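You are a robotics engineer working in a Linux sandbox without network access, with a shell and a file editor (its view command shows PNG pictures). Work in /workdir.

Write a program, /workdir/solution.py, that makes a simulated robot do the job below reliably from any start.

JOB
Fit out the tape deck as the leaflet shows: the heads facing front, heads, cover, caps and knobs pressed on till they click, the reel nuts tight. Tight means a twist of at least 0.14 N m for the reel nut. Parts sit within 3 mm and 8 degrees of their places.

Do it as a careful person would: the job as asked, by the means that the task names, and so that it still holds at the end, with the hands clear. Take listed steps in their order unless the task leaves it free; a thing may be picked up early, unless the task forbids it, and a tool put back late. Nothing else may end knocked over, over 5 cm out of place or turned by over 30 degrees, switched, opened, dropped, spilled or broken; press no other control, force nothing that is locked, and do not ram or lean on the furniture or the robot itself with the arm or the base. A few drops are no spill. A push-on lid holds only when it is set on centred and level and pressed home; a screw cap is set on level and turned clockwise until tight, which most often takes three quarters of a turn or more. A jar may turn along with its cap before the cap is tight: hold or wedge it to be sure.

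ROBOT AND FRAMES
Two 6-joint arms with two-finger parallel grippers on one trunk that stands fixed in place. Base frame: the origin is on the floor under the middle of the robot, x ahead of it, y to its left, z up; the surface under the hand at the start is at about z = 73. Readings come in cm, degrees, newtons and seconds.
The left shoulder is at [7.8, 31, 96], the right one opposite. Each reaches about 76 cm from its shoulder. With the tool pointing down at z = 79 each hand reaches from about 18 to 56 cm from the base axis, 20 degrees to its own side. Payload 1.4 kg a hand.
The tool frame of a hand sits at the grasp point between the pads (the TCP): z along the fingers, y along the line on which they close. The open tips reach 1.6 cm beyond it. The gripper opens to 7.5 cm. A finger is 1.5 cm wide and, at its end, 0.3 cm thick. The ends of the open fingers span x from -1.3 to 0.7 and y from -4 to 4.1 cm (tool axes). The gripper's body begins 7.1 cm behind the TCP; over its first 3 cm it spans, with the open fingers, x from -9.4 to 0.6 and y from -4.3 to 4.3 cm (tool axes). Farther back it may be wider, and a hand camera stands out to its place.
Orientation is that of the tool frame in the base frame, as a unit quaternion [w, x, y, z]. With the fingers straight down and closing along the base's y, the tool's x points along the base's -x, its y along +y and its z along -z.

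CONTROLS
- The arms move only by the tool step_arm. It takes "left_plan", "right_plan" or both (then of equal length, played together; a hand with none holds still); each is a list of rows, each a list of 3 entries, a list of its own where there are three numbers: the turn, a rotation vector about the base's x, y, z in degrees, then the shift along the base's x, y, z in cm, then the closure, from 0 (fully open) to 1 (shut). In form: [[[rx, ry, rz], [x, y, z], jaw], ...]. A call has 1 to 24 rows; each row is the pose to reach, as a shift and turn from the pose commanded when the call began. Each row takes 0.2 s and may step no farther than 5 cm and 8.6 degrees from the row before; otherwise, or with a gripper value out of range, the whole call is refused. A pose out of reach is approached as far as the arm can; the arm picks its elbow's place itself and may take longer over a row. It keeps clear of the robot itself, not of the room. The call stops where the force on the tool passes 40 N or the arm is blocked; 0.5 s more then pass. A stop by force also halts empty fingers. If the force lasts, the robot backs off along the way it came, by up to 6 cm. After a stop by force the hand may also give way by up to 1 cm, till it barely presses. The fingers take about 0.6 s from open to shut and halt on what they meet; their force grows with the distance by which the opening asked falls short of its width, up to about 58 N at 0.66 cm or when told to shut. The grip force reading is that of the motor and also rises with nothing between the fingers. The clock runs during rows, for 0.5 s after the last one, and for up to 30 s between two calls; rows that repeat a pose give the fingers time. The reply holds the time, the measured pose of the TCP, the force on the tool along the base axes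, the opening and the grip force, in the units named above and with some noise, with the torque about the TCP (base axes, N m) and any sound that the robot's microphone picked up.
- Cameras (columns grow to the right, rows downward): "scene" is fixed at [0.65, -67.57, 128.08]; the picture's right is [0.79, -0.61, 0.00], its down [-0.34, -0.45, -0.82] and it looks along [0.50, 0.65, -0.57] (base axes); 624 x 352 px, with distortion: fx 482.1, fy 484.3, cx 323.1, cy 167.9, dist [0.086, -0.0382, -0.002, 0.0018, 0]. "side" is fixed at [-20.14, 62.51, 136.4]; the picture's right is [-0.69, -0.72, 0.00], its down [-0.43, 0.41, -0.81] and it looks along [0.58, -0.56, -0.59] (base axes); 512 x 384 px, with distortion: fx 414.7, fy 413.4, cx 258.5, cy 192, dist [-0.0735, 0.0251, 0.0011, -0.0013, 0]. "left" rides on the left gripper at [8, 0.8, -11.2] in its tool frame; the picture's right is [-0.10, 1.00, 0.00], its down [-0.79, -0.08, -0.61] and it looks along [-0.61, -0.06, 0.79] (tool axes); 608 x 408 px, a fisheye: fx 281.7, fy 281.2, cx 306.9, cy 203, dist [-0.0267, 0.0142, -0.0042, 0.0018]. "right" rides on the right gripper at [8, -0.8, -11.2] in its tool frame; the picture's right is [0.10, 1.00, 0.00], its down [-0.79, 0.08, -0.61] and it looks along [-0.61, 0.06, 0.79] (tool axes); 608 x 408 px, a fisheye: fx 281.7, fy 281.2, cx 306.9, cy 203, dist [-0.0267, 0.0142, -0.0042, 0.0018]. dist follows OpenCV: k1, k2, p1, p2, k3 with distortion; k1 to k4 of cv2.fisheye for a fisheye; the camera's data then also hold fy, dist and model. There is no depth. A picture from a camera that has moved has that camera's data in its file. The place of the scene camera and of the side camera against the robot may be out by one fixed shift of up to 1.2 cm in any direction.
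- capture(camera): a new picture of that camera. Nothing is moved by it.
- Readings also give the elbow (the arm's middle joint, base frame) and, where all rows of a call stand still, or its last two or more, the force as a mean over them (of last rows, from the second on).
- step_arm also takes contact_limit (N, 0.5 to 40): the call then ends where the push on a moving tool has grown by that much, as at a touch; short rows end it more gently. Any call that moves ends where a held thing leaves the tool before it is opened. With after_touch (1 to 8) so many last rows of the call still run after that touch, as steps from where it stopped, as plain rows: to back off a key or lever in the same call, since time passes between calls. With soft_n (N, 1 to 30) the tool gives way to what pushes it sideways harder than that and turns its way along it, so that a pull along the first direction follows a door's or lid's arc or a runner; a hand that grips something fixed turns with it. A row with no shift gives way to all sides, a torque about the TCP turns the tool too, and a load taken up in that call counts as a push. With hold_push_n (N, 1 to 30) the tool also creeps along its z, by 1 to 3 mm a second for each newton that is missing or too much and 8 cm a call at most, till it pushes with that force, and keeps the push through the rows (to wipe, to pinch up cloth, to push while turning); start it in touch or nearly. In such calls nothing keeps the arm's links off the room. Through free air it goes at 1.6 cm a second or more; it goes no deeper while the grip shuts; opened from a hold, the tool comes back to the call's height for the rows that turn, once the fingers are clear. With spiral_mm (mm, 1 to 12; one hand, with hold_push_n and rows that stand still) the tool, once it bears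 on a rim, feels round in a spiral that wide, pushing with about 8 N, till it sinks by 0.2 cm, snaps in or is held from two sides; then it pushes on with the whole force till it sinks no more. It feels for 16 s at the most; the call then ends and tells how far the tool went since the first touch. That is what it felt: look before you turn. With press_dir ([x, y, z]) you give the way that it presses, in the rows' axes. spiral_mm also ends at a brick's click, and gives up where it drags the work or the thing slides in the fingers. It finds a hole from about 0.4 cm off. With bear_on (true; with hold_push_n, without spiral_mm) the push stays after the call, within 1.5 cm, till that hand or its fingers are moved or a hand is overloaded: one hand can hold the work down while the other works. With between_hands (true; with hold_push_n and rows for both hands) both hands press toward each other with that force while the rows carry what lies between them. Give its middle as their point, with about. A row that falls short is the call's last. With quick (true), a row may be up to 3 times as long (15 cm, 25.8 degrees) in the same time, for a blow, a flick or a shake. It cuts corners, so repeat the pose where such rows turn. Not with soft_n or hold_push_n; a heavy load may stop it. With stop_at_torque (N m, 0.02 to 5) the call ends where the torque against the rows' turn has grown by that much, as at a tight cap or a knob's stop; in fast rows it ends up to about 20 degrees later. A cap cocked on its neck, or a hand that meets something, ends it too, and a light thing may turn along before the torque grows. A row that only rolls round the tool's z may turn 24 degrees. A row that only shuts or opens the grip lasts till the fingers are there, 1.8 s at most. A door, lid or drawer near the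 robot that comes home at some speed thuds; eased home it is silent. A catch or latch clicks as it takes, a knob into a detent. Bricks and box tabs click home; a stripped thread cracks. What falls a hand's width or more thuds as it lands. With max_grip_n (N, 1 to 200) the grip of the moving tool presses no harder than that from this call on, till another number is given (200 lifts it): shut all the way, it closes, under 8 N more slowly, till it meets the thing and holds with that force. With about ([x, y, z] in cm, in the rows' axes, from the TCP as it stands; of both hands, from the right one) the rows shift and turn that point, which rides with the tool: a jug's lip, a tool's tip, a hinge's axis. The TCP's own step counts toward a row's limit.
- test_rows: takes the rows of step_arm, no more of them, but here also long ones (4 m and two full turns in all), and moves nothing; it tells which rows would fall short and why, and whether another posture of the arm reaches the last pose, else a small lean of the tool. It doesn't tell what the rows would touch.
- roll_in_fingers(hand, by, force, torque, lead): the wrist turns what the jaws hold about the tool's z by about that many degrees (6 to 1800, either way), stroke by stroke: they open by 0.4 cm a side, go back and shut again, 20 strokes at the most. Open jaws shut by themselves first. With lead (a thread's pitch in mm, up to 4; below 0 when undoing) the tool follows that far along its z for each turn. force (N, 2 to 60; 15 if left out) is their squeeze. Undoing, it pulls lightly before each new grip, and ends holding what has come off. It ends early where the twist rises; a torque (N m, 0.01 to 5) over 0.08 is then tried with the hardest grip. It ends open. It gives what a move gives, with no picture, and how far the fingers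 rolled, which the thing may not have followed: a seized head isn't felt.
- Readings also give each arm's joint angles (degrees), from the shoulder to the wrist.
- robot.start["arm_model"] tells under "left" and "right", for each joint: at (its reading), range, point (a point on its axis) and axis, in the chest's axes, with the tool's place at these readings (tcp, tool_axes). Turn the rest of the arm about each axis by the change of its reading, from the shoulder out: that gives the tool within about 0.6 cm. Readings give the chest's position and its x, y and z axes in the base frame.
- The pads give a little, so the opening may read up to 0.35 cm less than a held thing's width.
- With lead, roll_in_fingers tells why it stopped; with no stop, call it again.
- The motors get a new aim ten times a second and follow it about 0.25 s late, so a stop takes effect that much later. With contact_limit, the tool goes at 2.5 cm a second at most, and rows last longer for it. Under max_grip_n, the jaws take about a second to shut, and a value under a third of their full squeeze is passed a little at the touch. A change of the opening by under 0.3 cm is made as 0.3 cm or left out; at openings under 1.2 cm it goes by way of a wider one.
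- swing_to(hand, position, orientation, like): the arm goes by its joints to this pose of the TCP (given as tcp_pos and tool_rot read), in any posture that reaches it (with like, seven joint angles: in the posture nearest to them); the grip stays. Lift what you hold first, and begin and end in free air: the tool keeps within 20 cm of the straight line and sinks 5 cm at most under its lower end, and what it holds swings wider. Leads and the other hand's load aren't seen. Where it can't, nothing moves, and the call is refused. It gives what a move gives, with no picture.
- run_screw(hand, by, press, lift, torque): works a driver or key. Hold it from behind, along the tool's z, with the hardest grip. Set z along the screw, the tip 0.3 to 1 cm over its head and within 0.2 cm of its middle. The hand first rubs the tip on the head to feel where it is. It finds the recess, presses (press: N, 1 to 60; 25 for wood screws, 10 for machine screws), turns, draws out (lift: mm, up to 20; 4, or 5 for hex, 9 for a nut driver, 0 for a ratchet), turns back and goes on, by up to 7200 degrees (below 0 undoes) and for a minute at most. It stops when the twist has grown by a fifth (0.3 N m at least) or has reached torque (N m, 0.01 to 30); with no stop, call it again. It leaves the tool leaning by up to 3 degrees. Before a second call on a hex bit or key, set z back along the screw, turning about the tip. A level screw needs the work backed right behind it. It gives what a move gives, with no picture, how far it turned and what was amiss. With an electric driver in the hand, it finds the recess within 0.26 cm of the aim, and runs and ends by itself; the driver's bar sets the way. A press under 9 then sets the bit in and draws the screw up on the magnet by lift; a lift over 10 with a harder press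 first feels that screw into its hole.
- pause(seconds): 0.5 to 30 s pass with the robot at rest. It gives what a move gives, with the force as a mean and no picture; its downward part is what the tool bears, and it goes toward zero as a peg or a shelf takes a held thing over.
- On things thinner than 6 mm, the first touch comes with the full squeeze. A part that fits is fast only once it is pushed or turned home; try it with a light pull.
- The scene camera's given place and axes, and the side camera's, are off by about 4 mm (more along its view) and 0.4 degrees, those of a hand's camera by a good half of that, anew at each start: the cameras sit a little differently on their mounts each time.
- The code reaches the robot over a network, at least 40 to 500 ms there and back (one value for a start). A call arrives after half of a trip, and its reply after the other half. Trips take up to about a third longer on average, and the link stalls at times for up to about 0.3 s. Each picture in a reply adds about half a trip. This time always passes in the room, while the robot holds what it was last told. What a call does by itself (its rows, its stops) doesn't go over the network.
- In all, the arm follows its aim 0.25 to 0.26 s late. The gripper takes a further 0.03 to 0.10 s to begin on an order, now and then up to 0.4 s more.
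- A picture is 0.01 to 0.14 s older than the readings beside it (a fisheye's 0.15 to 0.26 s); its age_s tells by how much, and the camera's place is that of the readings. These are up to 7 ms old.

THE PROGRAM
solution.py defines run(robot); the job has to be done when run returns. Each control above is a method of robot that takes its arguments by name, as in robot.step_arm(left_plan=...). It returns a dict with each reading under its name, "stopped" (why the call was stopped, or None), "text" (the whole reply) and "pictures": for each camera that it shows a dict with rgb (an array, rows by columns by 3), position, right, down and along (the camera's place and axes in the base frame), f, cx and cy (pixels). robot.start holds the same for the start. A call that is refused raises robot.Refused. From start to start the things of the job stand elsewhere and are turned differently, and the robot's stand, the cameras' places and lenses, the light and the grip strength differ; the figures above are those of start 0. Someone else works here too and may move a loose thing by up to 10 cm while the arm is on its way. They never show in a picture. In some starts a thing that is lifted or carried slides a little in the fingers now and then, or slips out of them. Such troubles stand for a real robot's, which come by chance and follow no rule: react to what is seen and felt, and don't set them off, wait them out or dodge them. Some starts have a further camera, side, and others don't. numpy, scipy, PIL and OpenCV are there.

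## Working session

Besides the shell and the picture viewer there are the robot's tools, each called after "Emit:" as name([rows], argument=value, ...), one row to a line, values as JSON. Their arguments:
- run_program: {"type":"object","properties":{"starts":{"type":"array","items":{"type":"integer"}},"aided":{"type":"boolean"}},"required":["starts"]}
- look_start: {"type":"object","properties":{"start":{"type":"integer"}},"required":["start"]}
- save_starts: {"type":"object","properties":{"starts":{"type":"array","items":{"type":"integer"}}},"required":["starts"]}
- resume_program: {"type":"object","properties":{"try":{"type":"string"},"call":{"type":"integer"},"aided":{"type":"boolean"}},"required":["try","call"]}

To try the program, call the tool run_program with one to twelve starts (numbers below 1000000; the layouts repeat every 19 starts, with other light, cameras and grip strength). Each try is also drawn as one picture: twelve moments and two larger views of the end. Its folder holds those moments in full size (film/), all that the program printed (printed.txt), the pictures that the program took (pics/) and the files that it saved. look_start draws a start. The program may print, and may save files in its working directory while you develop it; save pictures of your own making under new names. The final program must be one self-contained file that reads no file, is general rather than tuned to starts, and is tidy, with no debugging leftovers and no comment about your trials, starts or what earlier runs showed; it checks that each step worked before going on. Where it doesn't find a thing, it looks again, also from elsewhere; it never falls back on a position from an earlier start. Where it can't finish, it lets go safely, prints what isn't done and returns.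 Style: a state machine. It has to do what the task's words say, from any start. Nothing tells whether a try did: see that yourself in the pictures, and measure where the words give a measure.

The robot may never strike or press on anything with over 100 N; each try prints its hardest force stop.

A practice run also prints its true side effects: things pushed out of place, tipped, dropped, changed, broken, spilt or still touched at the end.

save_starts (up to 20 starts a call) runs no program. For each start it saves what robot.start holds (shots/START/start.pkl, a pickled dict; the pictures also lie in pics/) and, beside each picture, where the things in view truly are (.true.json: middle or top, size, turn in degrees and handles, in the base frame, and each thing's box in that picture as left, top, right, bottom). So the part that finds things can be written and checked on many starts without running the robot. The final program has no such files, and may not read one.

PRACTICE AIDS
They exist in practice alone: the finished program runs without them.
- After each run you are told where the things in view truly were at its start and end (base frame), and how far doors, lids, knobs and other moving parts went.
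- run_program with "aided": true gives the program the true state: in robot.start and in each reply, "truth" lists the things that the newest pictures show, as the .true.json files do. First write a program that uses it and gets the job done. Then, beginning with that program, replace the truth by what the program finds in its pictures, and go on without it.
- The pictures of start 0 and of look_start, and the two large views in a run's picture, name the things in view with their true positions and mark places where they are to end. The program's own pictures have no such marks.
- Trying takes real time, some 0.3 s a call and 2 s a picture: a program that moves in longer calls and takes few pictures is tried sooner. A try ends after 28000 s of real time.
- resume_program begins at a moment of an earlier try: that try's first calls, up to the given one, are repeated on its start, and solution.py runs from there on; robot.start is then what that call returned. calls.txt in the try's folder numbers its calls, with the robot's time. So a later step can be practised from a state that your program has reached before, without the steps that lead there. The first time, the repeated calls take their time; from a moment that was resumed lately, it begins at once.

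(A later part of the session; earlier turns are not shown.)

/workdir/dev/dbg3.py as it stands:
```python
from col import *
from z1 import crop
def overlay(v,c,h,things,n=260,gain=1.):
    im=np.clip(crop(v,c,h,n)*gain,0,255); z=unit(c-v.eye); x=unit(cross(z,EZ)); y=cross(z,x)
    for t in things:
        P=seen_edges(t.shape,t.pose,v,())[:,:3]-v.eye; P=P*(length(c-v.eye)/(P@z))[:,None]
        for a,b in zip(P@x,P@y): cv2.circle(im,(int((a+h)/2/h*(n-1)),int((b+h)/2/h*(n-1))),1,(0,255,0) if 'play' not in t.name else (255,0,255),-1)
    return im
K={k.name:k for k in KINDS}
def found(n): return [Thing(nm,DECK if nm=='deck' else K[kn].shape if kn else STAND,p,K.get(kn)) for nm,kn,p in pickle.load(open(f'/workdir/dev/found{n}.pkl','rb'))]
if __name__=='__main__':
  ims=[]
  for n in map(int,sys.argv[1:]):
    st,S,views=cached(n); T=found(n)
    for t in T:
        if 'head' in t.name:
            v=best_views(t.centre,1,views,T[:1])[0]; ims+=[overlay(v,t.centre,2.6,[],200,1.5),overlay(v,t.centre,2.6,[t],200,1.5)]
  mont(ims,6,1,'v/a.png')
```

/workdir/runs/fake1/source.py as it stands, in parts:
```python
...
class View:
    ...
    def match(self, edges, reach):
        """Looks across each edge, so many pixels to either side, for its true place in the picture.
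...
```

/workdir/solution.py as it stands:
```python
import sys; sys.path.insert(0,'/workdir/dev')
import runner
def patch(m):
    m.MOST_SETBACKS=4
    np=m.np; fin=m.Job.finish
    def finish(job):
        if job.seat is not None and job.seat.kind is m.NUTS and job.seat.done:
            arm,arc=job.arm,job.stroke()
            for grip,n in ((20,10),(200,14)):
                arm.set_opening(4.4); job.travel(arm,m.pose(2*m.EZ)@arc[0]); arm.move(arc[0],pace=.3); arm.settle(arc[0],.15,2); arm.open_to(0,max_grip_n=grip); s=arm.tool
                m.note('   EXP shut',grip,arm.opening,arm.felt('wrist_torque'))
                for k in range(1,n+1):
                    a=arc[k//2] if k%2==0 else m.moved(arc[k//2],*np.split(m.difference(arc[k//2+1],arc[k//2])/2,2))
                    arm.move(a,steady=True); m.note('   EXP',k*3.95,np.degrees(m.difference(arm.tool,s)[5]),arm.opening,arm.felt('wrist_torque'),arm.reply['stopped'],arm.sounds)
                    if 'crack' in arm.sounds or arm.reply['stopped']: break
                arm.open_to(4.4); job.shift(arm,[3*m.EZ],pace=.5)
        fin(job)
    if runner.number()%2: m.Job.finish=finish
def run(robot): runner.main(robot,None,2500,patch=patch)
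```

```bash
cd /workdir; sed -n 378,425p src/j_job.py; cat src/h_finding.py
```

```text
        return self.part.shape.low[2] * EZ

    def goal(self, height, offset=(0, 0, 0), lean=(0, 0, 0)):
        """The tool's pose with the part's nose so high over its seat, shifted and leaning (degrees) in the deck's axes."""
        seat = self.seat.pose(self.bench)
        at = pose(apply(seat, self.nose) - self.leg.end.pose[:3, :3] @ self.nose, self.leg.end.pose[:3, :3] if self.part.kind.round else seat[:3, :3])
        return self.holding_at(moved(at, seat[:3, :3] @ offset + height * EZ, seat[:3, :3] @ np.radians(lean), apply(seat, self.nose)))

    def over_seat(self, view=None):
        """Where the held part's nose is from its seated place, in the deck's axes, as the arm reads or as a view of its own shows."""
        return apply(inverse(self.seat.pose(self.bench)) @ (view or self.arm).tool @ self.grip, self.nose) - self.nose

    def post_watcher(self):
        """Brings the other hand's camera to where it sees the held part from above."""
        other = next(arm for arm in self.bench.arms if arm is not self.arm)
        place = apply(self.arm.tool @ self.grip, self.part.shape.high[2] * EZ) + 0.1 * EZ
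        tool = viewpoint(other, place, 19 + 0.5 * self.part.shape.radius, screens=[Thing('hand', hand_at(self.arm.opening, True), self.arm.tool)])
        if tool is not None:
            other.set_opening(FULL_OPENING)
            self.travel(other, tool)
            self.watcher = other
        note('   watcher', tool is not None)  # dev

    def sight_held(self, resting=False):
        """Learns from a picture where the held part is. If it rests on top of its post or slot, its height is known."""
        arm, shape = self.arm, self.part.shape
        hand = [Thing('hand', hand_at(arm.opening, True), arm.tool)] * bool(self.watcher)
        view = (self.watcher or arm).look(self.held() + hand, loaded=resting and not self.watcher)
        if not self.watcher and not resting:
            return self.fit_grip(view, 0.04, 0.08, 1.0)
        if view.placed:
            tool, things = arm.tool if self.watcher else view.tool, self.others() + hand
            at = believed = tool @ self.grip
            if resting:
                at = pose(EZ * (apply(self.seat.pose(self.bench), self.nose)[2] + self.seat.entry - apply(at, self.nose)[2])) @ at
            shifts = grid(*[spread(-0.6, 0.6, 0.06)] * 2, (0,)).reshape(-1, 3)
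            best = shifts[np.argmax(support(shape, at, [view], things, shifts, 1.0) - 0.1 * length(shifts))]
            freedom = freedom_of(np.diag([0.2, 0.2, 0.02 if resting else 0.15]), np.diag([1.5, 1.5, 0.0 if self.part.kind.round else 0.5]))
            at = refine(shape, pose(best) @ at, [view], freedom, things, expected=at)
            note('   held', resting, apply(at, self.nose) - apply(believed, self.nose), np.degrees(difference(at, believed)[3:]), support(shape, at, [view], things))  # dev
            if support(shape, at, [view], things)[0] > 0.15:
                self.grip = inverse(tool) @ (at if not (resting and self.watcher) else pose(EZ * (believed[2, 3] - at[2, 3])) @ at)
        return None

    def enter(self):
        """Gets the part onto its post or into its slot, looking where it has come to rest after each miss."""
        arm, seat = self.arm, self.seat
        self.travel(arm, self.goal(seat.entry + 1.2))


# ---------------------------------------------------------------------------------------------- finding the parts

LEANING = unit(np.array([0.53, 0, -1]))  # what points down of a round part that stands on the mat's edge


def floor_heights(points, deck):
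    on_deck = (abs(apply(inverse(deck.pose), points)[..., :2]) < DECK.high[:2]).all(-1)
    return np.where(on_deck, PLATE_Z, np.where((abs(points[..., :2]) < MAT_OUTER).all(-1), 0.0, TABLE_Z))


def balance(view, things):
    """Notes in a view where the mat's rim is in it and what colour the mat has, as mat, table and deck show it."""
    view.mute(np.vstack([MAT_RIM, MAT_EDGE, placed(pose(TABLE_Z * EZ), MAT_EDGE)]))
    points = grid(spread(-48, 48, 2.5), spread(-18, 21, 2.5), (0,)).reshape(-1, 3)
    points[:, 2] = floor_heights(points, things[0])
    points = points[view.shows(points, things) & (length(points - view.eye) < 45)]
    view.white = np.zeros(3)
    if len(points):
        view.white = np.median(view.tints(points) - [FLOOR_TINTS[z] for z in points[:, 2]], axis=0)


def likeness(tints, colour):
    return np.exp(-0.5 * np.sum(((tints - colour[..., :3]) / colour[..., 3:]) ** 2, axis=-1))


def colour_support(kind, at, views, things, shifts=NO_SHIFT):
    """How well the colours in the views are those of a part at this pose (0 to 1), for each shift."""
    total, count, points = np.zeros(len(shifts)), 3, apply(at, kind.spots[:, :3])
    normals = kind.spot_normals @ at[:3, :3].T
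    shade = np.outer(kind.shading * (1 - normals[:, 2].clip(0)), (1, 0, 0))
    for view in views:
        shown = view.shows(points, things) & ~kind.shape.hides(apply(inverse(at), view.eye), kind.spots[:, :3], -0.03)
        if kind.mirrors:
            shown &= (points - view.eye)[:, 2] > 2 * np.sum((points - view.eye) * normals, axis=1) * normals[:, 2]
        if shown.any():
            total += likeness(view.tints_at(view.shifted(points[shown], shifts)) + shade[shown], kind.spots[shown, 3:]).sum(1)
            count += shown.sum()
    return total / count


def sights(kind, at, views, things, shifts, blur):
    """How surely the views show a part at this pose, by its edges and its colours, for each shift."""
    edges = support(kind.shape, at, views, things, shifts, blur).clip(0)
    return edges + np.sqrt(edges * colour_support(kind, at, views, things, shifts))


def sight(kind, at, views, things):
    return sights(kind, at, views, things, NO_SHIFT, 0)[0]


def resting(shape, underside, place, floor, direction=0.0):
    """The pose of a shape that lies on a floor with its middle over a place."""
    axes = turn(EZ, direction) @ (turn(EX, 180) if underside[2] == 1 else align(underside, -EZ))
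    return pose((*(place - axes @ shape.centre)[:2], floor - (shape.skin @ axes[2]).min()), axes)


def likely_poses(kind, place, deck):
    """The poses in which a part may lie about a place, in groups, the likeliest group first."""
    def poses(underside, floor):
        directions = np.arange(0, 360, min(20, 40 / kind.shape.radius)) / (2 if kind.reversible else 1)
        directions = (0,) if kind.round and abs(underside[2]) == 1 else directions
        return [resting(kind.shape, underside, place, floor, d) for d in directions]

    floors = np.unique(floor_heights(place + circle(0.8, 0, 1)[:, :3], deck))
    if kind.stand:
        yield poses(-EZ, kind.stand_height + kind.shape.low[2])
    for underside in kind.undersides:
        group = [at for floor in floors for at in poses(underside, floor)]
        if kind.round and underside[2] == -1 and abs(max(abs(place[:2]) - MAT_OUTER)) < 2:
            group += [resting(kind.shape, LEANING, place, TABLE_Z, d) for d in range(0, 360, 90)]
        yield group


def search(kind, poses, views, things, reach):
    """The best fit of a part's shape near any of some poses, as its sight and its pose."""
    shifts = grid(*[spread(-reach, reach, max(0.15, reach / 12))] * 2, (0,)).reshape(-1, 3)
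    rough = []
    for at in poses:
        scores = sights(kind, at, views[:2], things, shifts, 1.0)
        rough.append((scores.max(), pose(shifts[np.argmax(scores)]) @ at))
    rough = [at for _, at in sorted(rough, key=first, reverse=True)[:2 if len(poses) < 8 else 5]]
    fits = [refine(kind.shape, at, views, freedom_of([0.3 * EX, 0.3 * EY], [8 * EZ]), things) for at in rough]
    return max(((sight(kind, at, views, things), at) for at in fits), key=first)


def best_views(place, radius, views, things):
    """Up to three views that show the most of a place."""
    points = place + np.vstack([circle(radius, z, radius / 2)[:, :3] for z in (-0.5, 0.3)])
    merits = [(view.shows(points, things).mean() ** 2 / length(place - view.eye), view) for view in views]
    merits = sorted(merits, key=first, reverse=True)[:3]
    return [view for merit, view in merits if merit > max(0.005, 0.53 * merits[0][0])]


def fit_at(kind, place, views, things, ways=9):
    """The part of a kind that fits best about a place, in any of the so many likeliest ways to lie."""
    views = best_views(place, kind.shape.high[0], views, things)
    around = place + circle(kind.shape.radius + 1.5, 0, 1.0)[:, :3]
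    near = [t for t in things if any(view.blockers(around, [t]) for view in views)]
    best = 0.0, pose(place)
    for count, poses in zip(range(ways), likely_poses(kind, place, things[0])):
        if not views or best[0] > kind.plain + 0.15:
            break
        score, at = search(kind, poses, views, near, 0.6 + 0.4 * kind.shape.radius if kind.colours else 2.0)
        best = max(best, (score - 0.03 * min(count, 2), at), key=first)
    if best[0] > 0.5:
        at = refine(kind.shape, best[1], views, freedom_of(np.diag([0.3, 0.3, 0.15]), np.diag([5, 5, 5])), near)
        best = max(best, (sight(kind, at, views, near) - 0.06, at), key=first)
    nearest = min([length(place - view.eye) for view in views], default=0)
    on_table = (apply(best[1], kind.shape.centre)[:2] - WORK_AREA.T).prod(0).max() < 0
    return Thing(kind.name, kind.shape, best[1], kind, best[0] * np.interp(nearest, (35, 45), (1, 0.7)) * on_table)


def overlap(a, b):
    """How deep two things reach into each other."""
    if length(a.centre - b.centre) > a.shape.radius + b.shape.radius:
        return 0.0
    return max(-p.distances(apply(q.pose, np.vstack([q.shape.skin, q.shape.centre]))).min() for p, q in ((a, b), (b, a)))


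def shades(thing, place):
    """Whether a place lies in the shade under a reel, where no part is."""
    return thing.kind is REELS and length((place - thing.centre)[:2]) < 6.6 and 1 < (thing.centre - place)[2] < 4.5


def clashes(part, things):
    return any(overlap(part, t) > 0.3 or shades(t, part.centre) for t in things)


def lacking(kind, things):
    return kind.count - sum(t.kind is kind for t in things)


def surest(parts):
    return sorted(parts, key=operator.attrgetter('sight'), reverse=True)


class Survey:
    """Views of the table, laid onto level grids at the heights where parts show their colours."""

    STEP, HEIGHTS = 0.3, (1.2, 2.4, 4.2)

    def __init__(self, views, things):
        self.views, self.things, self.layers = views, [], []
        places = grid(*[np.arange(*ends, self.STEP) for ends in WORK_AREA], (0,))[:, :, 0]
        self.size, places = places.shape[:2], places.reshape(-1, 3)
        for height in self.HEIGHTS:
            points = places + np.outer(floor_heights(places, things[0]) + height, EZ)
            for view in views:
                cells = np.nonzero(length(points - view.eye) < 42)[0]
                cells = cells[view.shows(points[cells], margin=0.3)]
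                self.layers.append((height, view, cells, points[cells], view.tints(points[cells]), length(points[cells] - view.eye) ** -2))
        self.places, self.floors = places, floor_heights(places, things[0])
        for thing in things:
            self.add(thing)

    def add(self, thing):
        """Takes a thing as known: what it covers in the views tells nothing about others."""
        self.things.append(thing)
        for _, view, _, points, _, weights in self.layers:
            near = length(points - thing.centre) < thing.shape.radius + 6
            weights[near] *= ~thing.hides(view.eye, view.eye + (points[near] - view.eye) * (1 if thing.shape is DECK else 1.1), 0.05)

    def likely_places(self, kind):
        """The places that have most of a kind's colour or, if that is like the mat's, most corners; the best first."""
        size, peaks, places = kind.shape.high[:2].mean() / self.STEP, [], []
        for level in {min(self.HEIGHTS, key=lambda h: abs(z + 0.75 * kind.shape.high[2] - h)) for z in (0, kind.stand_height)}:
            feature, total = np.zeros(len(self.places)), np.full(len(self.places), 2e-4)
            for height, view, cells, points, tints, weights in self.layers:
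                if height == level:
                    matches = [likeness(tints, np.ravel(colour)) for colour in kind.colours] or [3 * sample(view.corners, view.pixels(points))]
                    feature[cells] += weights * np.max(matches, axis=0)
                    total[cells] += weights
            inner, outer = (cv2.GaussianBlur((feature / total).reshape(self.size), (0, 0), f * size) for f in (0.6, 1.6))
            blobs = inner - outer
            tops = ((blobs == cv2.dilate(blobs, np.ones((9, 9)))) & (blobs > 0.03)).ravel()
            peaks += zip(blobs.ravel()[tops] / np.where(self.floors[tops] > 0, 2.5, 1), self.places[tops] + np.outer(self.floors[tops] + level, EZ))
        for _, place in sorted(peaks, key=first, reverse=True):
            taken = any(t.distances(place[None])[0] < 0 or shades(t, place) for t in self.things)
            places += [] if taken or any(length((place - other)[:2]) < 0.7 for other in places) else [place]
        return places

    def find(self, kinds):
        """Looks for parts of kinds that are alike. Those that show plainly are known from now on; it returns the doubtful ones."""
        places = {kind: self.likely_places(kind)[:45 if kind.round or not kind.colours else 10] for kind in kinds if lacking(kind, self.things)}
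        fits = [fit_at(kind, place, self.views, self.things, 1) for kind in places for place in places[kind][:kind.count + 5]]

        def go_on(kind, more_places, ways):
            for place in more_places:
                plain = self.plain(fits)
                if lacking(kind, self.things + plain) and all(p.distances(place[None])[0] > 1 for p in plain if p.kind is kind):
                    fits.append(fit_at(kind, place, self.views, self.things, ways))

        for kind, likely in places.items():
            go_on(kind, likely[kind.count + 5:], 1)
            best = [p.centre for p in surest(fits) if p.kind is kind and all(length((p.centre - q)[:2]) > 1 for q in likely[:kind.count + 3])]
            go_on(kind, likely[:kind.count + 3] + best[:kind.count + 1] + likely[kind.count + 3:16] * (not kind.colours), 9)
        for part in self.plain(fits):
            for thing in filter(None, (part, stand_under(part))):
                self.add(thing)
        return self.apart([p for p in fits if p.sight > 0.45 * p.kind.plain and lacking(p.kind, self.things)])

    def apart(self, fits):
        """Those fits that clash neither with a better one nor with a known thing, the best first."""
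        parts = []
        for part in surest(fits):
            parts += [] if clashes(part, self.things + parts) else [part]
        return parts

    def plain(self, fits):
        parts = []
        for part in self.apart([p for p in fits if p.sight > p.kind.plain]):
            parts += [part] if lacking(part.kind, self.things + parts) else []
        return parts


def stand_under(part):
    """The holder or stand on which a part is, if it is on one."""
    kind = part.kind
    if kind.stand and part.pose[2, 2] > 0.95 and abs(part.pose[2, 3] - kind.stand_height) < 0.35:
        at = pose((*part.pose[:2, 3], 0), turn(EZ, heading(part.pose[:3, 0])))
        return Thing('stand', kind.stand, at, HOLDERS if kind.stand is HOLDER else None)
    return None


def track(part, views, things, reach=1.0):
    """The pose near a part's known one that the views show, and its sight."""
    shape, (*_, upright) = part.shape, abs(part.pose[2, :3])
    shifts = grid(*[spread(-reach, reach, 0.1)] * 2, (0,)).reshape(-1, 3)
    scores = support(shape, part.pose, views, things, shifts, 1.0) - 0.04 * length(shifts)
    spins = [4 * EZ] * int(upright < 0.99 or not part.kind.round) + [3 * EX, 3 * EY] * int(abs(part.pose[2, :3]).max() < 0.995)
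    at = refine(shape, pose(shifts[np.argmax(scores)]) @ part.pose, views, freedom_of(np.diag([0.2, 0.2, 0.06]), spins), things)
    return at, sight(part.kind, at, views, things)


def is_gone(part, view, things):
    """Whether a view shows a part's place well, but not the part."""
    others = [t for t in things if t is not part]
    if length(part.centre - view.eye) > 27 or view.shows(apply(part.pose, part.shape.skin[::3]), others, 0.4).mean() < 0.85:
        return False
    return sight(part.kind, part.pose, [view], others) < 0.3 and track(part, [view], others, 0.5)[1] < 0.42 * part.kind.plain


def tape_on(reel, views):
    """How much of the ring of windows in a reel's flange shows the colour of tape."""
    ring = apply(reel.pose, np.vstack([circle(radius, 1.2, 0.3)[:, :3] for radius in (3.8, 4.2, 4.6)]))
    return np.mean(np.concatenate([likeness(view.tints(ring[view.shows(ring)]), np.ravel(TAPE)) for view in views] + [[0]]))
```

```bash
cd /workdir; cat dev/runner.py dev/build.py dev/blind.py; ls runs/017_start153; wc -l runs/017_start153/calls.txt; ls runs/017_start153/pics/*.png | wc -l; head -c 600 runs/017_start153/calls.txt; tail -5 runs/017_start153/log.txt
```

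```text
"""dev runner: loads src/* as module sol, logs notes, checkpoints the job at each state"""
import sys,os,types,pickle,time,traceback,io,glob,shutil
sys.path.insert(0,'/workdir/dev')
import lib
def module(note=None):
    m=types.ModuleType('sol'); sys.modules['sol']=m
    if note: m.note=note
    lib.load(m.__dict__); m.np.set_printoptions(suppress=True,precision=2,linewidth=250,legacy='1.25')
    return m
def constants(m):
    c={k:v for k,v in vars(m).items() if isinstance(v,(m.Kind,m.Body,m.Thing))}
    c.update({f'HEADS{k}':h for k,h in enumerate(m.HEADS)}); return c
def dumps(m,job,extra):
    ids={id(v):k for k,v in constants(m).items()}; ids[id(job.robot)]='robot'
    f=io.BytesIO(); p=pickle.Pickler(f); p.persistent_id=lambda o:ids.get(id(o)); p.dump((job,extra)); return f.getvalue()
def loads(m,data,robot):
    c=constants(m); c['robot']=robot
    u=pickle.Unpickler(io.BytesIO(data)); u.persistent_load=c.__getitem__; return u.load()
def checkpoints(run):
    out=[]
    with open(f'/workdir/runs/{run}/states.pkl','rb') as f:
        while True:
            try: out.append(pickle.load(f))
            except (EOFError,pickle.UnpicklingError): return out
def fmt(a):
    import numpy as np
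    if isinstance(a,(float,np.floating)): return '%.2f'%a
    if isinstance(a,(list,tuple)): return '('+' '.join(map(fmt,a))+')'
    if isinstance(a,np.ndarray) and a.ndim==1: return '['+' '.join(('%.2f'%x).replace('0.','.',1) if abs(x)<1 and a.dtype.kind=='f' else '%.1f'%x if a.dtype.kind=='f' else str(x) for x in a)+']'
    return str(a)
def main(robot,steps=None,seconds=3600,resume=None,patch=None):
    lib.watchdog(seconds); robot=lib.Recorder(robot); log=open('log.txt','w'); T0=time.time(); C0=time.process_time()
    def note(*a): print('%4d'%robot.n,*map(fmt,a),file=log,flush=True)
    m=module(note); states=open('states.pkl','wb')
    open('source.py','w').write(''.join(open(f).read() for f in sorted(glob.glob('/workdir/src/[a-z]_*.py'))))
    if patch: patch(m)
    if resume:
        n,name,data=[c for c in checkpoints(resume[0]) if c[0]==resume[1]][resume[2] if len(resume)>2 else -1]
        job,_=loads(m,data,robot); job.state=m.State[name]; robot.n=n
    else:
        job=m.Job(robot)
        if steps is not None: job.steps=steps(job.steps)
    for s in m.State:
        def wrap(f,s=s):
            def g(self,*a):
                if not a: pickle.dump((robot.n,s.name,dumps(m,self,None)),states); states.flush()
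                return f(self,*a)
            return g
        setattr(m.Job,s.value,wrap(getattr(m.Job,s.value)))
    try: job.run()
    except Exception: traceback.print_exc(file=sys.stdout); traceback.print_exc(file=log)
    print('real %.0f cpu %.0f calls %d'%(time.time()-T0,time.process_time()-C0,robot.n))
def number(): return int(os.getcwd().split('start')[-1].split('_')[0])
import glob,sys,re
src=''.join(open(f).read() for f in sorted(glob.glob('/workdir/src/[a-z]_*.py')))
src=''.join(l for l in src.splitlines(True) if not l.rstrip().endswith('# dev'))
out=sys.argv[1] if len(sys.argv)>1 else '/workdir/solution.py'
compile(src,out,'exec'); open(out,'w').write(src); print(out,len(src.splitlines()),'lines; longest',max(map(len,src.splitlines())))
"""the whole job's motion logic on the fake robot, with the truth in place of pictures: blind.py seed layouts..."""
from fake import *
import runner,types,copy,traceback
def go(n,seed,steps=None,hook=None):
    os.makedirs(f'/workdir/runs/blind{n}',exist_ok=True); os.chdir(f'/workdir/runs/blind{n}'); log=open('log.txt','w'); notes=[]
    def note(*a):
        s=' '.join(map(runner.fmt,a))
        if 'TOUCH' in s and job.state.name in ('PRESS',): return
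        notes.append(s); print(s,file=log,flush=True)
    G=Job.run.__globals__; G['note']=note
    Fake.pic=lambda s,side:s.st['pictures'][side]
    f=Fake(n,note); rng=np.random.default_rng(seed*100+n)
    for a in f.b.arms: a.calibration.errors[:6]=rng.normal(0,1,6)*np.radians([1,1,1,1.5,1.2,3])*(seed>0)
    job=Job(f); b=job.bench; b.deck=copy.copy(f.b.deck); twin={}
    for a,t in zip(b.arms,f.b.arms): a.calibration=copy.deepcopy(t.calibration)
    def ident(self,views):
        if not twin:
            for p in f.b.parts: q=copy.copy(p); twin[q]=p; b.parts.append(q)
            job.full_reel=min(job.loose(REELS),key=lambda p:p.centre[0])
        for q,p in twin.items():
            if q not in b.parts: q.pose=p.pose; b.parts.append(q)
        b.unseen=[]
    Job.identify=lambda s,v:v and ident(s,v); Job.confirm=lambda s,v:True; Job.fit_grip=lambda s,*a:None; Job.sight_held=lambda s,resting=False:None
    Arm.picture=lambda s:types.SimpleNamespace(tool=s.tool,placed=True,eye=apply(s.tool,s.calibration.mount[:3,3])); Arm.look=lambda s,*a,**k:s.picture()
    def h(s,most):
        place=s.seat.pose(b)[:3,3]
        if not STEEP<slant_of(s.arm,s.arm.tool,place+s.part.shape.high[2]*EZ)<FLAT: s.view_of(place,18+s.part.shape.radius,(),40)
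        pass; s.part.pose=twin[s.part].pose; return s.part.pose[2,3]-s.seat.pose(b)[2,3]
    Job.height_over_seat=h
    for a in b.arms: a.move(a.calibration.base()@pose((27,38*a.hand_side,97),hand_axes(0,0))); a.parked=True
    job.state=State.FIND; t0=time.time()
    if steps:
        ident(job,1); keep=steps(job.steps)
        for st in job.steps[:job.steps.index(keep[0])]:
            for x in st:
                q=min(job.loose(x.kind),key=lambda p:length(p.centre-x.pose(b)[:3,3])); q.pose=twin[q].pose=x.pose(b); job.seated.append(q)
        job.steps=keep
    if hook: hook(job,G)
    print(n,end=' ',flush=True)
    try: job.run()
    except Exception: traceback.print_exc(file=sys.stdout)
    print('   robot %.0f real %.0f'%(f.t,time.time()-t0),*['\n   '+s[:170] for s in notes if 'TROUBLE' in s or 'TOUCH' in s and 'reel nut' not in s or 'watcher False' in s or 'out of reach' in s or s.startswith('plan') and (float(s.split('(')[0].split()[-1])>6.5)][:14],flush=True)
if __name__=='__main__':
    for n in sys.argv[3:]: go(int(n),int(sys.argv[2]),eval('lambda s:'+sys.argv[1]) if sys.argv[1]!='s' else None)
calls.pkl
calls.txt
film
film.png
log.txt
pics
printed.txt
solution.py
source.py
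states.pkl
636 runs/017_start153/calls.txt
125
1 2.7 s step_arm
2 4.7 s step_arm
3 6.7 s step_arm
4 7.2 s capture
5 9.5 s capture
6 11.8 s step_arm
7 13.8 s step_arm
8 14.3 s capture
9 15.4 s capture
10 18.1 s step_arm
11 18.6 s capture
12 21.1 s step_arm
13 21.6 s capture
14 23.8 s step_arm
15 24.3 s capture
16 26.4 s step_arm
17 26.9 s capture
18 29.5 s step_arm
19 30.0 s capture
20 33.4 s step_arm
21 36.0 s step_arm
22 36.5 s capture
23 38.9 s step_arm
24 39.4 s capture
25 41.5 s step_arm
26 42.0 s capture
27 44.6 s step_arm
28 45.1 s capture
29 47.4 s step_arm
30 47.9 s capture
31 66.5 s step_arm
32 68.8 s step_arm
33 69.3 s capture
34 630    EXP 43.45 -41.29 2.90 [-.18 .02 .51] None 
 631    EXP 47.40 -45.42 2.88 [-.08 -.03 .34] None 
 632    EXP 51.35 -50.28 2.85 [-.04 -.04 .26] None 
 633    EXP 55.30 -54.18 2.81 [.01 -.08 .14] None 
 636    swing right 1 True None [-.02 .05 .27]
```

```bash
cd /workdir; cat runs/017_start153/printed.txt | tail -5; python - <<'E'
import re
prev=None;acc={}
for l in open('runs/017_start153/log.txt'):
    m=re.match(r'\s*(\d+) == (\w+) (.*) t ([\d.]+)',l)
    if m:
        n,s,name,t=int(m[1]),m[2],m[3],float(m[4])
        if prev: a=acc.setdefault(prev[1],[0,0,0]); a[0]+=t-prev[3]; a[1]+=n-prev[0]; a[2]+=1
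        prev=(n,s,name,t)
for k,v in acc.items(): print(k,round(v[0]),v[1],v[2])
E
cat dev/fake.py | head -60; sed -n 1,40p dev/t_plan.py
```

```text
The tape deck is fitted out.
real 2446 cpu 79 calls 636
ORIENT 14 9 1
FIND 40 25 2
CHOOSE 0 0 22
PLAN 0 0 22
PICK 322 177 22
ENTER 227 169 20
PRESS 46 40 20
RELEASE 53 40 20
CHECK 21 30 24
PUT_DOWN 9 7 1
TIGHTEN 384 102 4
"""crude offline stand-in for the robot, to catch logic errors: python dev/fake.py layout ['steps lambda']"""
import sys,os; os.environ['OMP_NUM_THREADS']=os.environ['OPENBLAS_NUM_THREADS']='1'
import t_plan as TP
from t_plan import *
cv2.setNumThreads(1)
TI=np.linalg.inv(TINTS); MATC=np.log(np.array([62,62,70.])+10)@TINTS.T
def rgb_of(t): return np.exp((np.asarray(t)+MATC)@TI.T)-10
def hit_shape(th,eye,D):
    b=inverse(th.pose); e=apply(b,eye); d=D@b[:3,:3].T+1e-9; best=np.full(len(d),np.inf); N=np.zeros((len(d),3)); sh=th.shape
    if isinstance(sh,Shape):
        for r,z0,z1,x,y in sh.drums:
            o=e-(x,y,0); a=d[:,0]**2+d[:,1]**2; bb=d[:,0]*o[0]+d[:,1]*o[1]; disc=bb*bb-a*(o[0]**2+o[1]**2-r*r); k=np.nonzero(disc>0)[0]
            s=np.sqrt(disc[k]); t0,t1=(-bb[k]-s)/a[k],(-bb[k]+s)/a[k]; u,v=(z0-e[2])/d[k,2],(z1-e[2])/d[k,2]; u,v=np.minimum(u,v),np.maximum(u,v)
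            t=np.maximum(t0,u); ok=(t<np.minimum(t1,v))&(t>0)&(t<best[k]); k,t,side=k[ok],t[ok],(t0>u)[ok]; best[k]=t
            N[k]=np.where(side[:,None],(o+d[k]*t[:,None])*(1,1,0)/r,-np.sign(d[k,2:])*EZ)
        solids=sh.solids[len(sh.drums):]
    else: solids=sh.solids
    for so in solids:
        c=so.corners.mean(0)-e; r=length(so.corners-e-c).max(); k=np.nonzero(c@c-(d@c)**2<r*r)[0]
        sl=so.normals@d[k].T; cr=-(so.normals@e+so.offsets)[:,None]/sl; en=np.where(sl<0,cr,-1); t=en.max(0); ok=(t<np.where(sl>0,cr,1e9).min(0))&(t>0)&(t<best[k])
        best[k[ok]]=t[ok]; N[k[ok]]=so.normals[en.argmax(0)[ok]]
    return best,N@b[:3,:3],e+d*np.where(np.isfinite(best),best,0)[:,None]
class Fake:
    class Refused(Exception): pass
    def __init__(s,n,log):
        s.b=scene(n); s.log=log; s.st=s.b.arms[0].robot.start; s.t=0; s.A={a.side:a for a in s.b.arms}; s.rng=np.random.default_rng(n); s.heard=None; s.dirs={}; s.last_warn=None
        s.b.parts=[p for p in s.b.parts if p.kind is not HOLDERS or True]
        for p in s.b.parts:
            if p.kind is HEADS[0] and p.centre[0]>0: p.pose=pose((-22.2,-10.9,1.0))
        for kind in HEADS:
            if not any(p.kind is kind for p in s.b.parts): s.b.parts.append(Thing(kind.name,HEAD,resting(HEAD,EX,np.array([-20.,-8,0]),0),kind))
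        s.full=min([p for p in s.b.parts if p.kind is REELS],key=lambda p:p.centre[0])
        for a in s.b.arms: a.note(s.st); a.cmd=a.reading; a.held=None
        s.start={**s.st,'pictures':{k:s.pic(k) for k in s.A}}; s.seats=[x for st in leaflet() for x in st]; s.on={}
    def pic(s,side):
        a=s.A[side]; p=dict(s.st['pictures'][side]); cam=a.tool@a.calibration.mount
        if side not in s.dirs:
            v=View(p,np.eye(4),np.eye(4),None); s.dirs[side]=v.rays(grid(np.arange(408.),np.arange(608.))[...,::-1].reshape(-1,2))
        D=s.dirs[side]@cam[:3,:3].T; e=cam[:3,3]; down=np.minimum(D[:,2],-1e-3)
        T=(TABLE_Z-e[2])/down; C=np.tile(rgb_of(FLOOR_TINTS[TABLE_Z]),(len(D),1)); P=e+D*T[:,None]; C[(P[:,1]<TABLE_Y[0])|(abs(P[:,0])>51)|(P[:,1]>40)]*=.6
        t=-e[2]/down; P=e+D*t[:,None]; m=(abs(P[:,:2])<MAT_OUTER).all(1); T[m]=t[m]; C[m]=(150,115,80); m=(abs(P[:,:2])<MAT_INNER).all(1)
        g=np.minimum(abs((P[m,0]+2.464)%4.928-2.464),abs((P[m,1]+2.406)%4.812-2.406)); C[m]=rgb_of((0,0,0))*(1+.5*np.exp(-(g/.06)**2))[:,None]
        for th in s.b.things+[Thing('hand',hand_at(x.opening,x is not a),x.tool) for x in s.b.arms]:
            c=th.centre-e; k=np.nonzero(c@c-(D@c).clip(0)**2<th.shape.radius**2)[0]
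            if not len(k): continue
            t,N,L=hit_shape(th,e-.05*EZ*(th.shape is DECK),D[k]); ok=t<T[k]; k,N,L=k[ok],N[ok],L[ok]; T[k]=t[ok]
            if not len(k): continue
            shade=(.8+.25*N[:,2]+.15*N[:,0])[:,None]
            if th.name=='hand': col=np.array([25,25,25.])*(1+.6*N@a.tool[:3,1])[:,None]
            elif th.shape is DECK:
                x,y,z=L.T; col=np.tile((70,40,30.),(len(k),1)); top=(z>-.06)&(abs(x)<PLATE[0])&(abs(y)<PLATE[1]); col[top]=rgb_of(FLOOR_TINTS[PLATE_Z]); col[top&(y<-3)]*=.8; col[z>0]=(105,100,95)
                for p_ in SPINDLES: col[(z<0)&(abs(np.hypot(x-p_[0],y-p_[1])-6.58)<.06)]*=.4
                for (sx,sy),ink in zip(SLOTS,((20,20,20),(160,30,30),(20,130,60))):
                    col[(z<0)&(abs(x-sx)<1.51)&(y>-8.41)&(y<-7.38)]=ink; col[(z>.7)&(abs(x-sx)<.63)&(abs(y-sy)<.23)]=15
            elif th.kind is None: col=rgb_of(WOOD[0])
            else:
                sp=th.kind.spots; col=rgb_of(sp[np.argmin((sp[:,:3]**2).sum(1)-2*L@sp[:,:3].T,1),3:6])
                r=np.hypot(L[:,0],L[:,1])
                if th.kind in(REELS,REEL_TABLES,NUTS,SLEEVES,PINCH_ROLLERS,GUIDE_ROLLERS): col[r<(.42 if th.kind in(REELS,REEL_TABLES,NUTS) else .32)]=15
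                if th.kind is REELS: col[r<2.16]*=1.3; col[(abs(r-4.2)<.8)&(np.sin(3*np.arctan2(L[:,1],L[:,0]))>.7)]=rgb_of(TAPE[0]) if th is s.full else 30
from dbg3 import *

SV=pickle.load(open('/workdir/dev/surveys.pkl','rb'))
class FakeRobot:
    def __init__(s,st): s.start=st
def scene(n):
    S=SV[n]; st=pickle.load(open(glob.glob(f'/workdir/runs/00[67]_start{n}/log.pkl')[0],'rb'))[0]
    bench=Bench(); T=found(n); bench.deck=T[0]; bench.parts=T[1:]
    for t in truth(n,S['deck']):
        if t['name']=='guide roller':
            g=min([p for p in bench.parts if p.kind is GUIDE_ROLLERS],key=lambda p:length(p.centre-t['world']))
            if length(g.centre-t['world'])>1:
                g=min([p for p in bench.parts if p.kind is GUIDE_ROLLERS and all(length(p.centre-u['world'])>1 for u in truth(n,S['deck']))],key=lambda p:0)
                g.pose=resting(GUIDE_ROLLER,EX if t['tilt']>80 else -EZ,t['world'],TABLE_Z,t.get('yaw',0))
    bench.parts+=[stand_under(p) for p in bench.parts if p.kind and stand_under(p) and not any(length(q.centre-stand_under(p).centre)<.5 for q in bench.parts)]
    for side in ('left','right'):
        a=Arm(FakeRobot(st),side,bench); c=a.calibration; c.stand=S['base'][side]; c.errors=S['errors'][side].copy(); c.errors[12:]=0; c.mount=S['mount'][side]; bench.arms.append(a)
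        a.reading=pose((27,a.hand_side*38,97),hand_axes(0,0))
    return bench
def desc(stop):
    t=stop.tool; return 'h%.0f t%.0f c%.1f'%(heading(-t[:3,0]) if abs(t[2,1])<.5 else heading(t[:3,2]),np.degrees(np.arctan2(-t[2,0],-t[2,2])) if abs(t[2,1])<.5 else np.degrees(np.arcsin(-t[2,2])),stop.cost)
def test(n,steps=range(9),verbose=False):
    bench=scene(n); out=[]; T0=time.time()
    for k,step in enumerate(leaflet()):
        step=sorted(step,key=lambda s:min(p.pose[2,2] for p in bench.parts if p.kind is s.kind)>.9) if k==0 else step
        for seat in step:
            c=[p for p in bench.parts if p.kind is seat.kind and not hasattr(p,'done')]
            part=min(c,key=lambda p:p.centre[0]) if seat.kind is REELS or seat.place[0]<0 else max(c,key=lambda p:p.centre[0])
            if k in steps:
                t0=time.time(); legs,cost=plan(bench,part,site_of(part),seat.site(bench),[])
                if verbose or cost>6.5:
                    out.append('  %s %s T%.0f: %.1f %.1fs '%(seat.name,part.centre[:2].round(0),angle_between(part.pose[:3,2],EZ),cost,time.time()-t0)+' | '.join('%s w%.2f %s > %s %s'%(l.arm.side[0],l.grasp.width,desc(l.start),desc(l.end),l.end.pose[:2,3].round(0) if not l.end.site.seat else '') for l in legs or []))
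            part.pose=seat.pose(bench); part.done=True
    print(n,'%.0fs'%(time.time()-T0),*['\n'+o for o in out],flush=True)
if __name__=='__main__':
    for n in sys.argv[2:]: test(int(n),eval(sys.argv[1]),len(sys.argv)==3)
```

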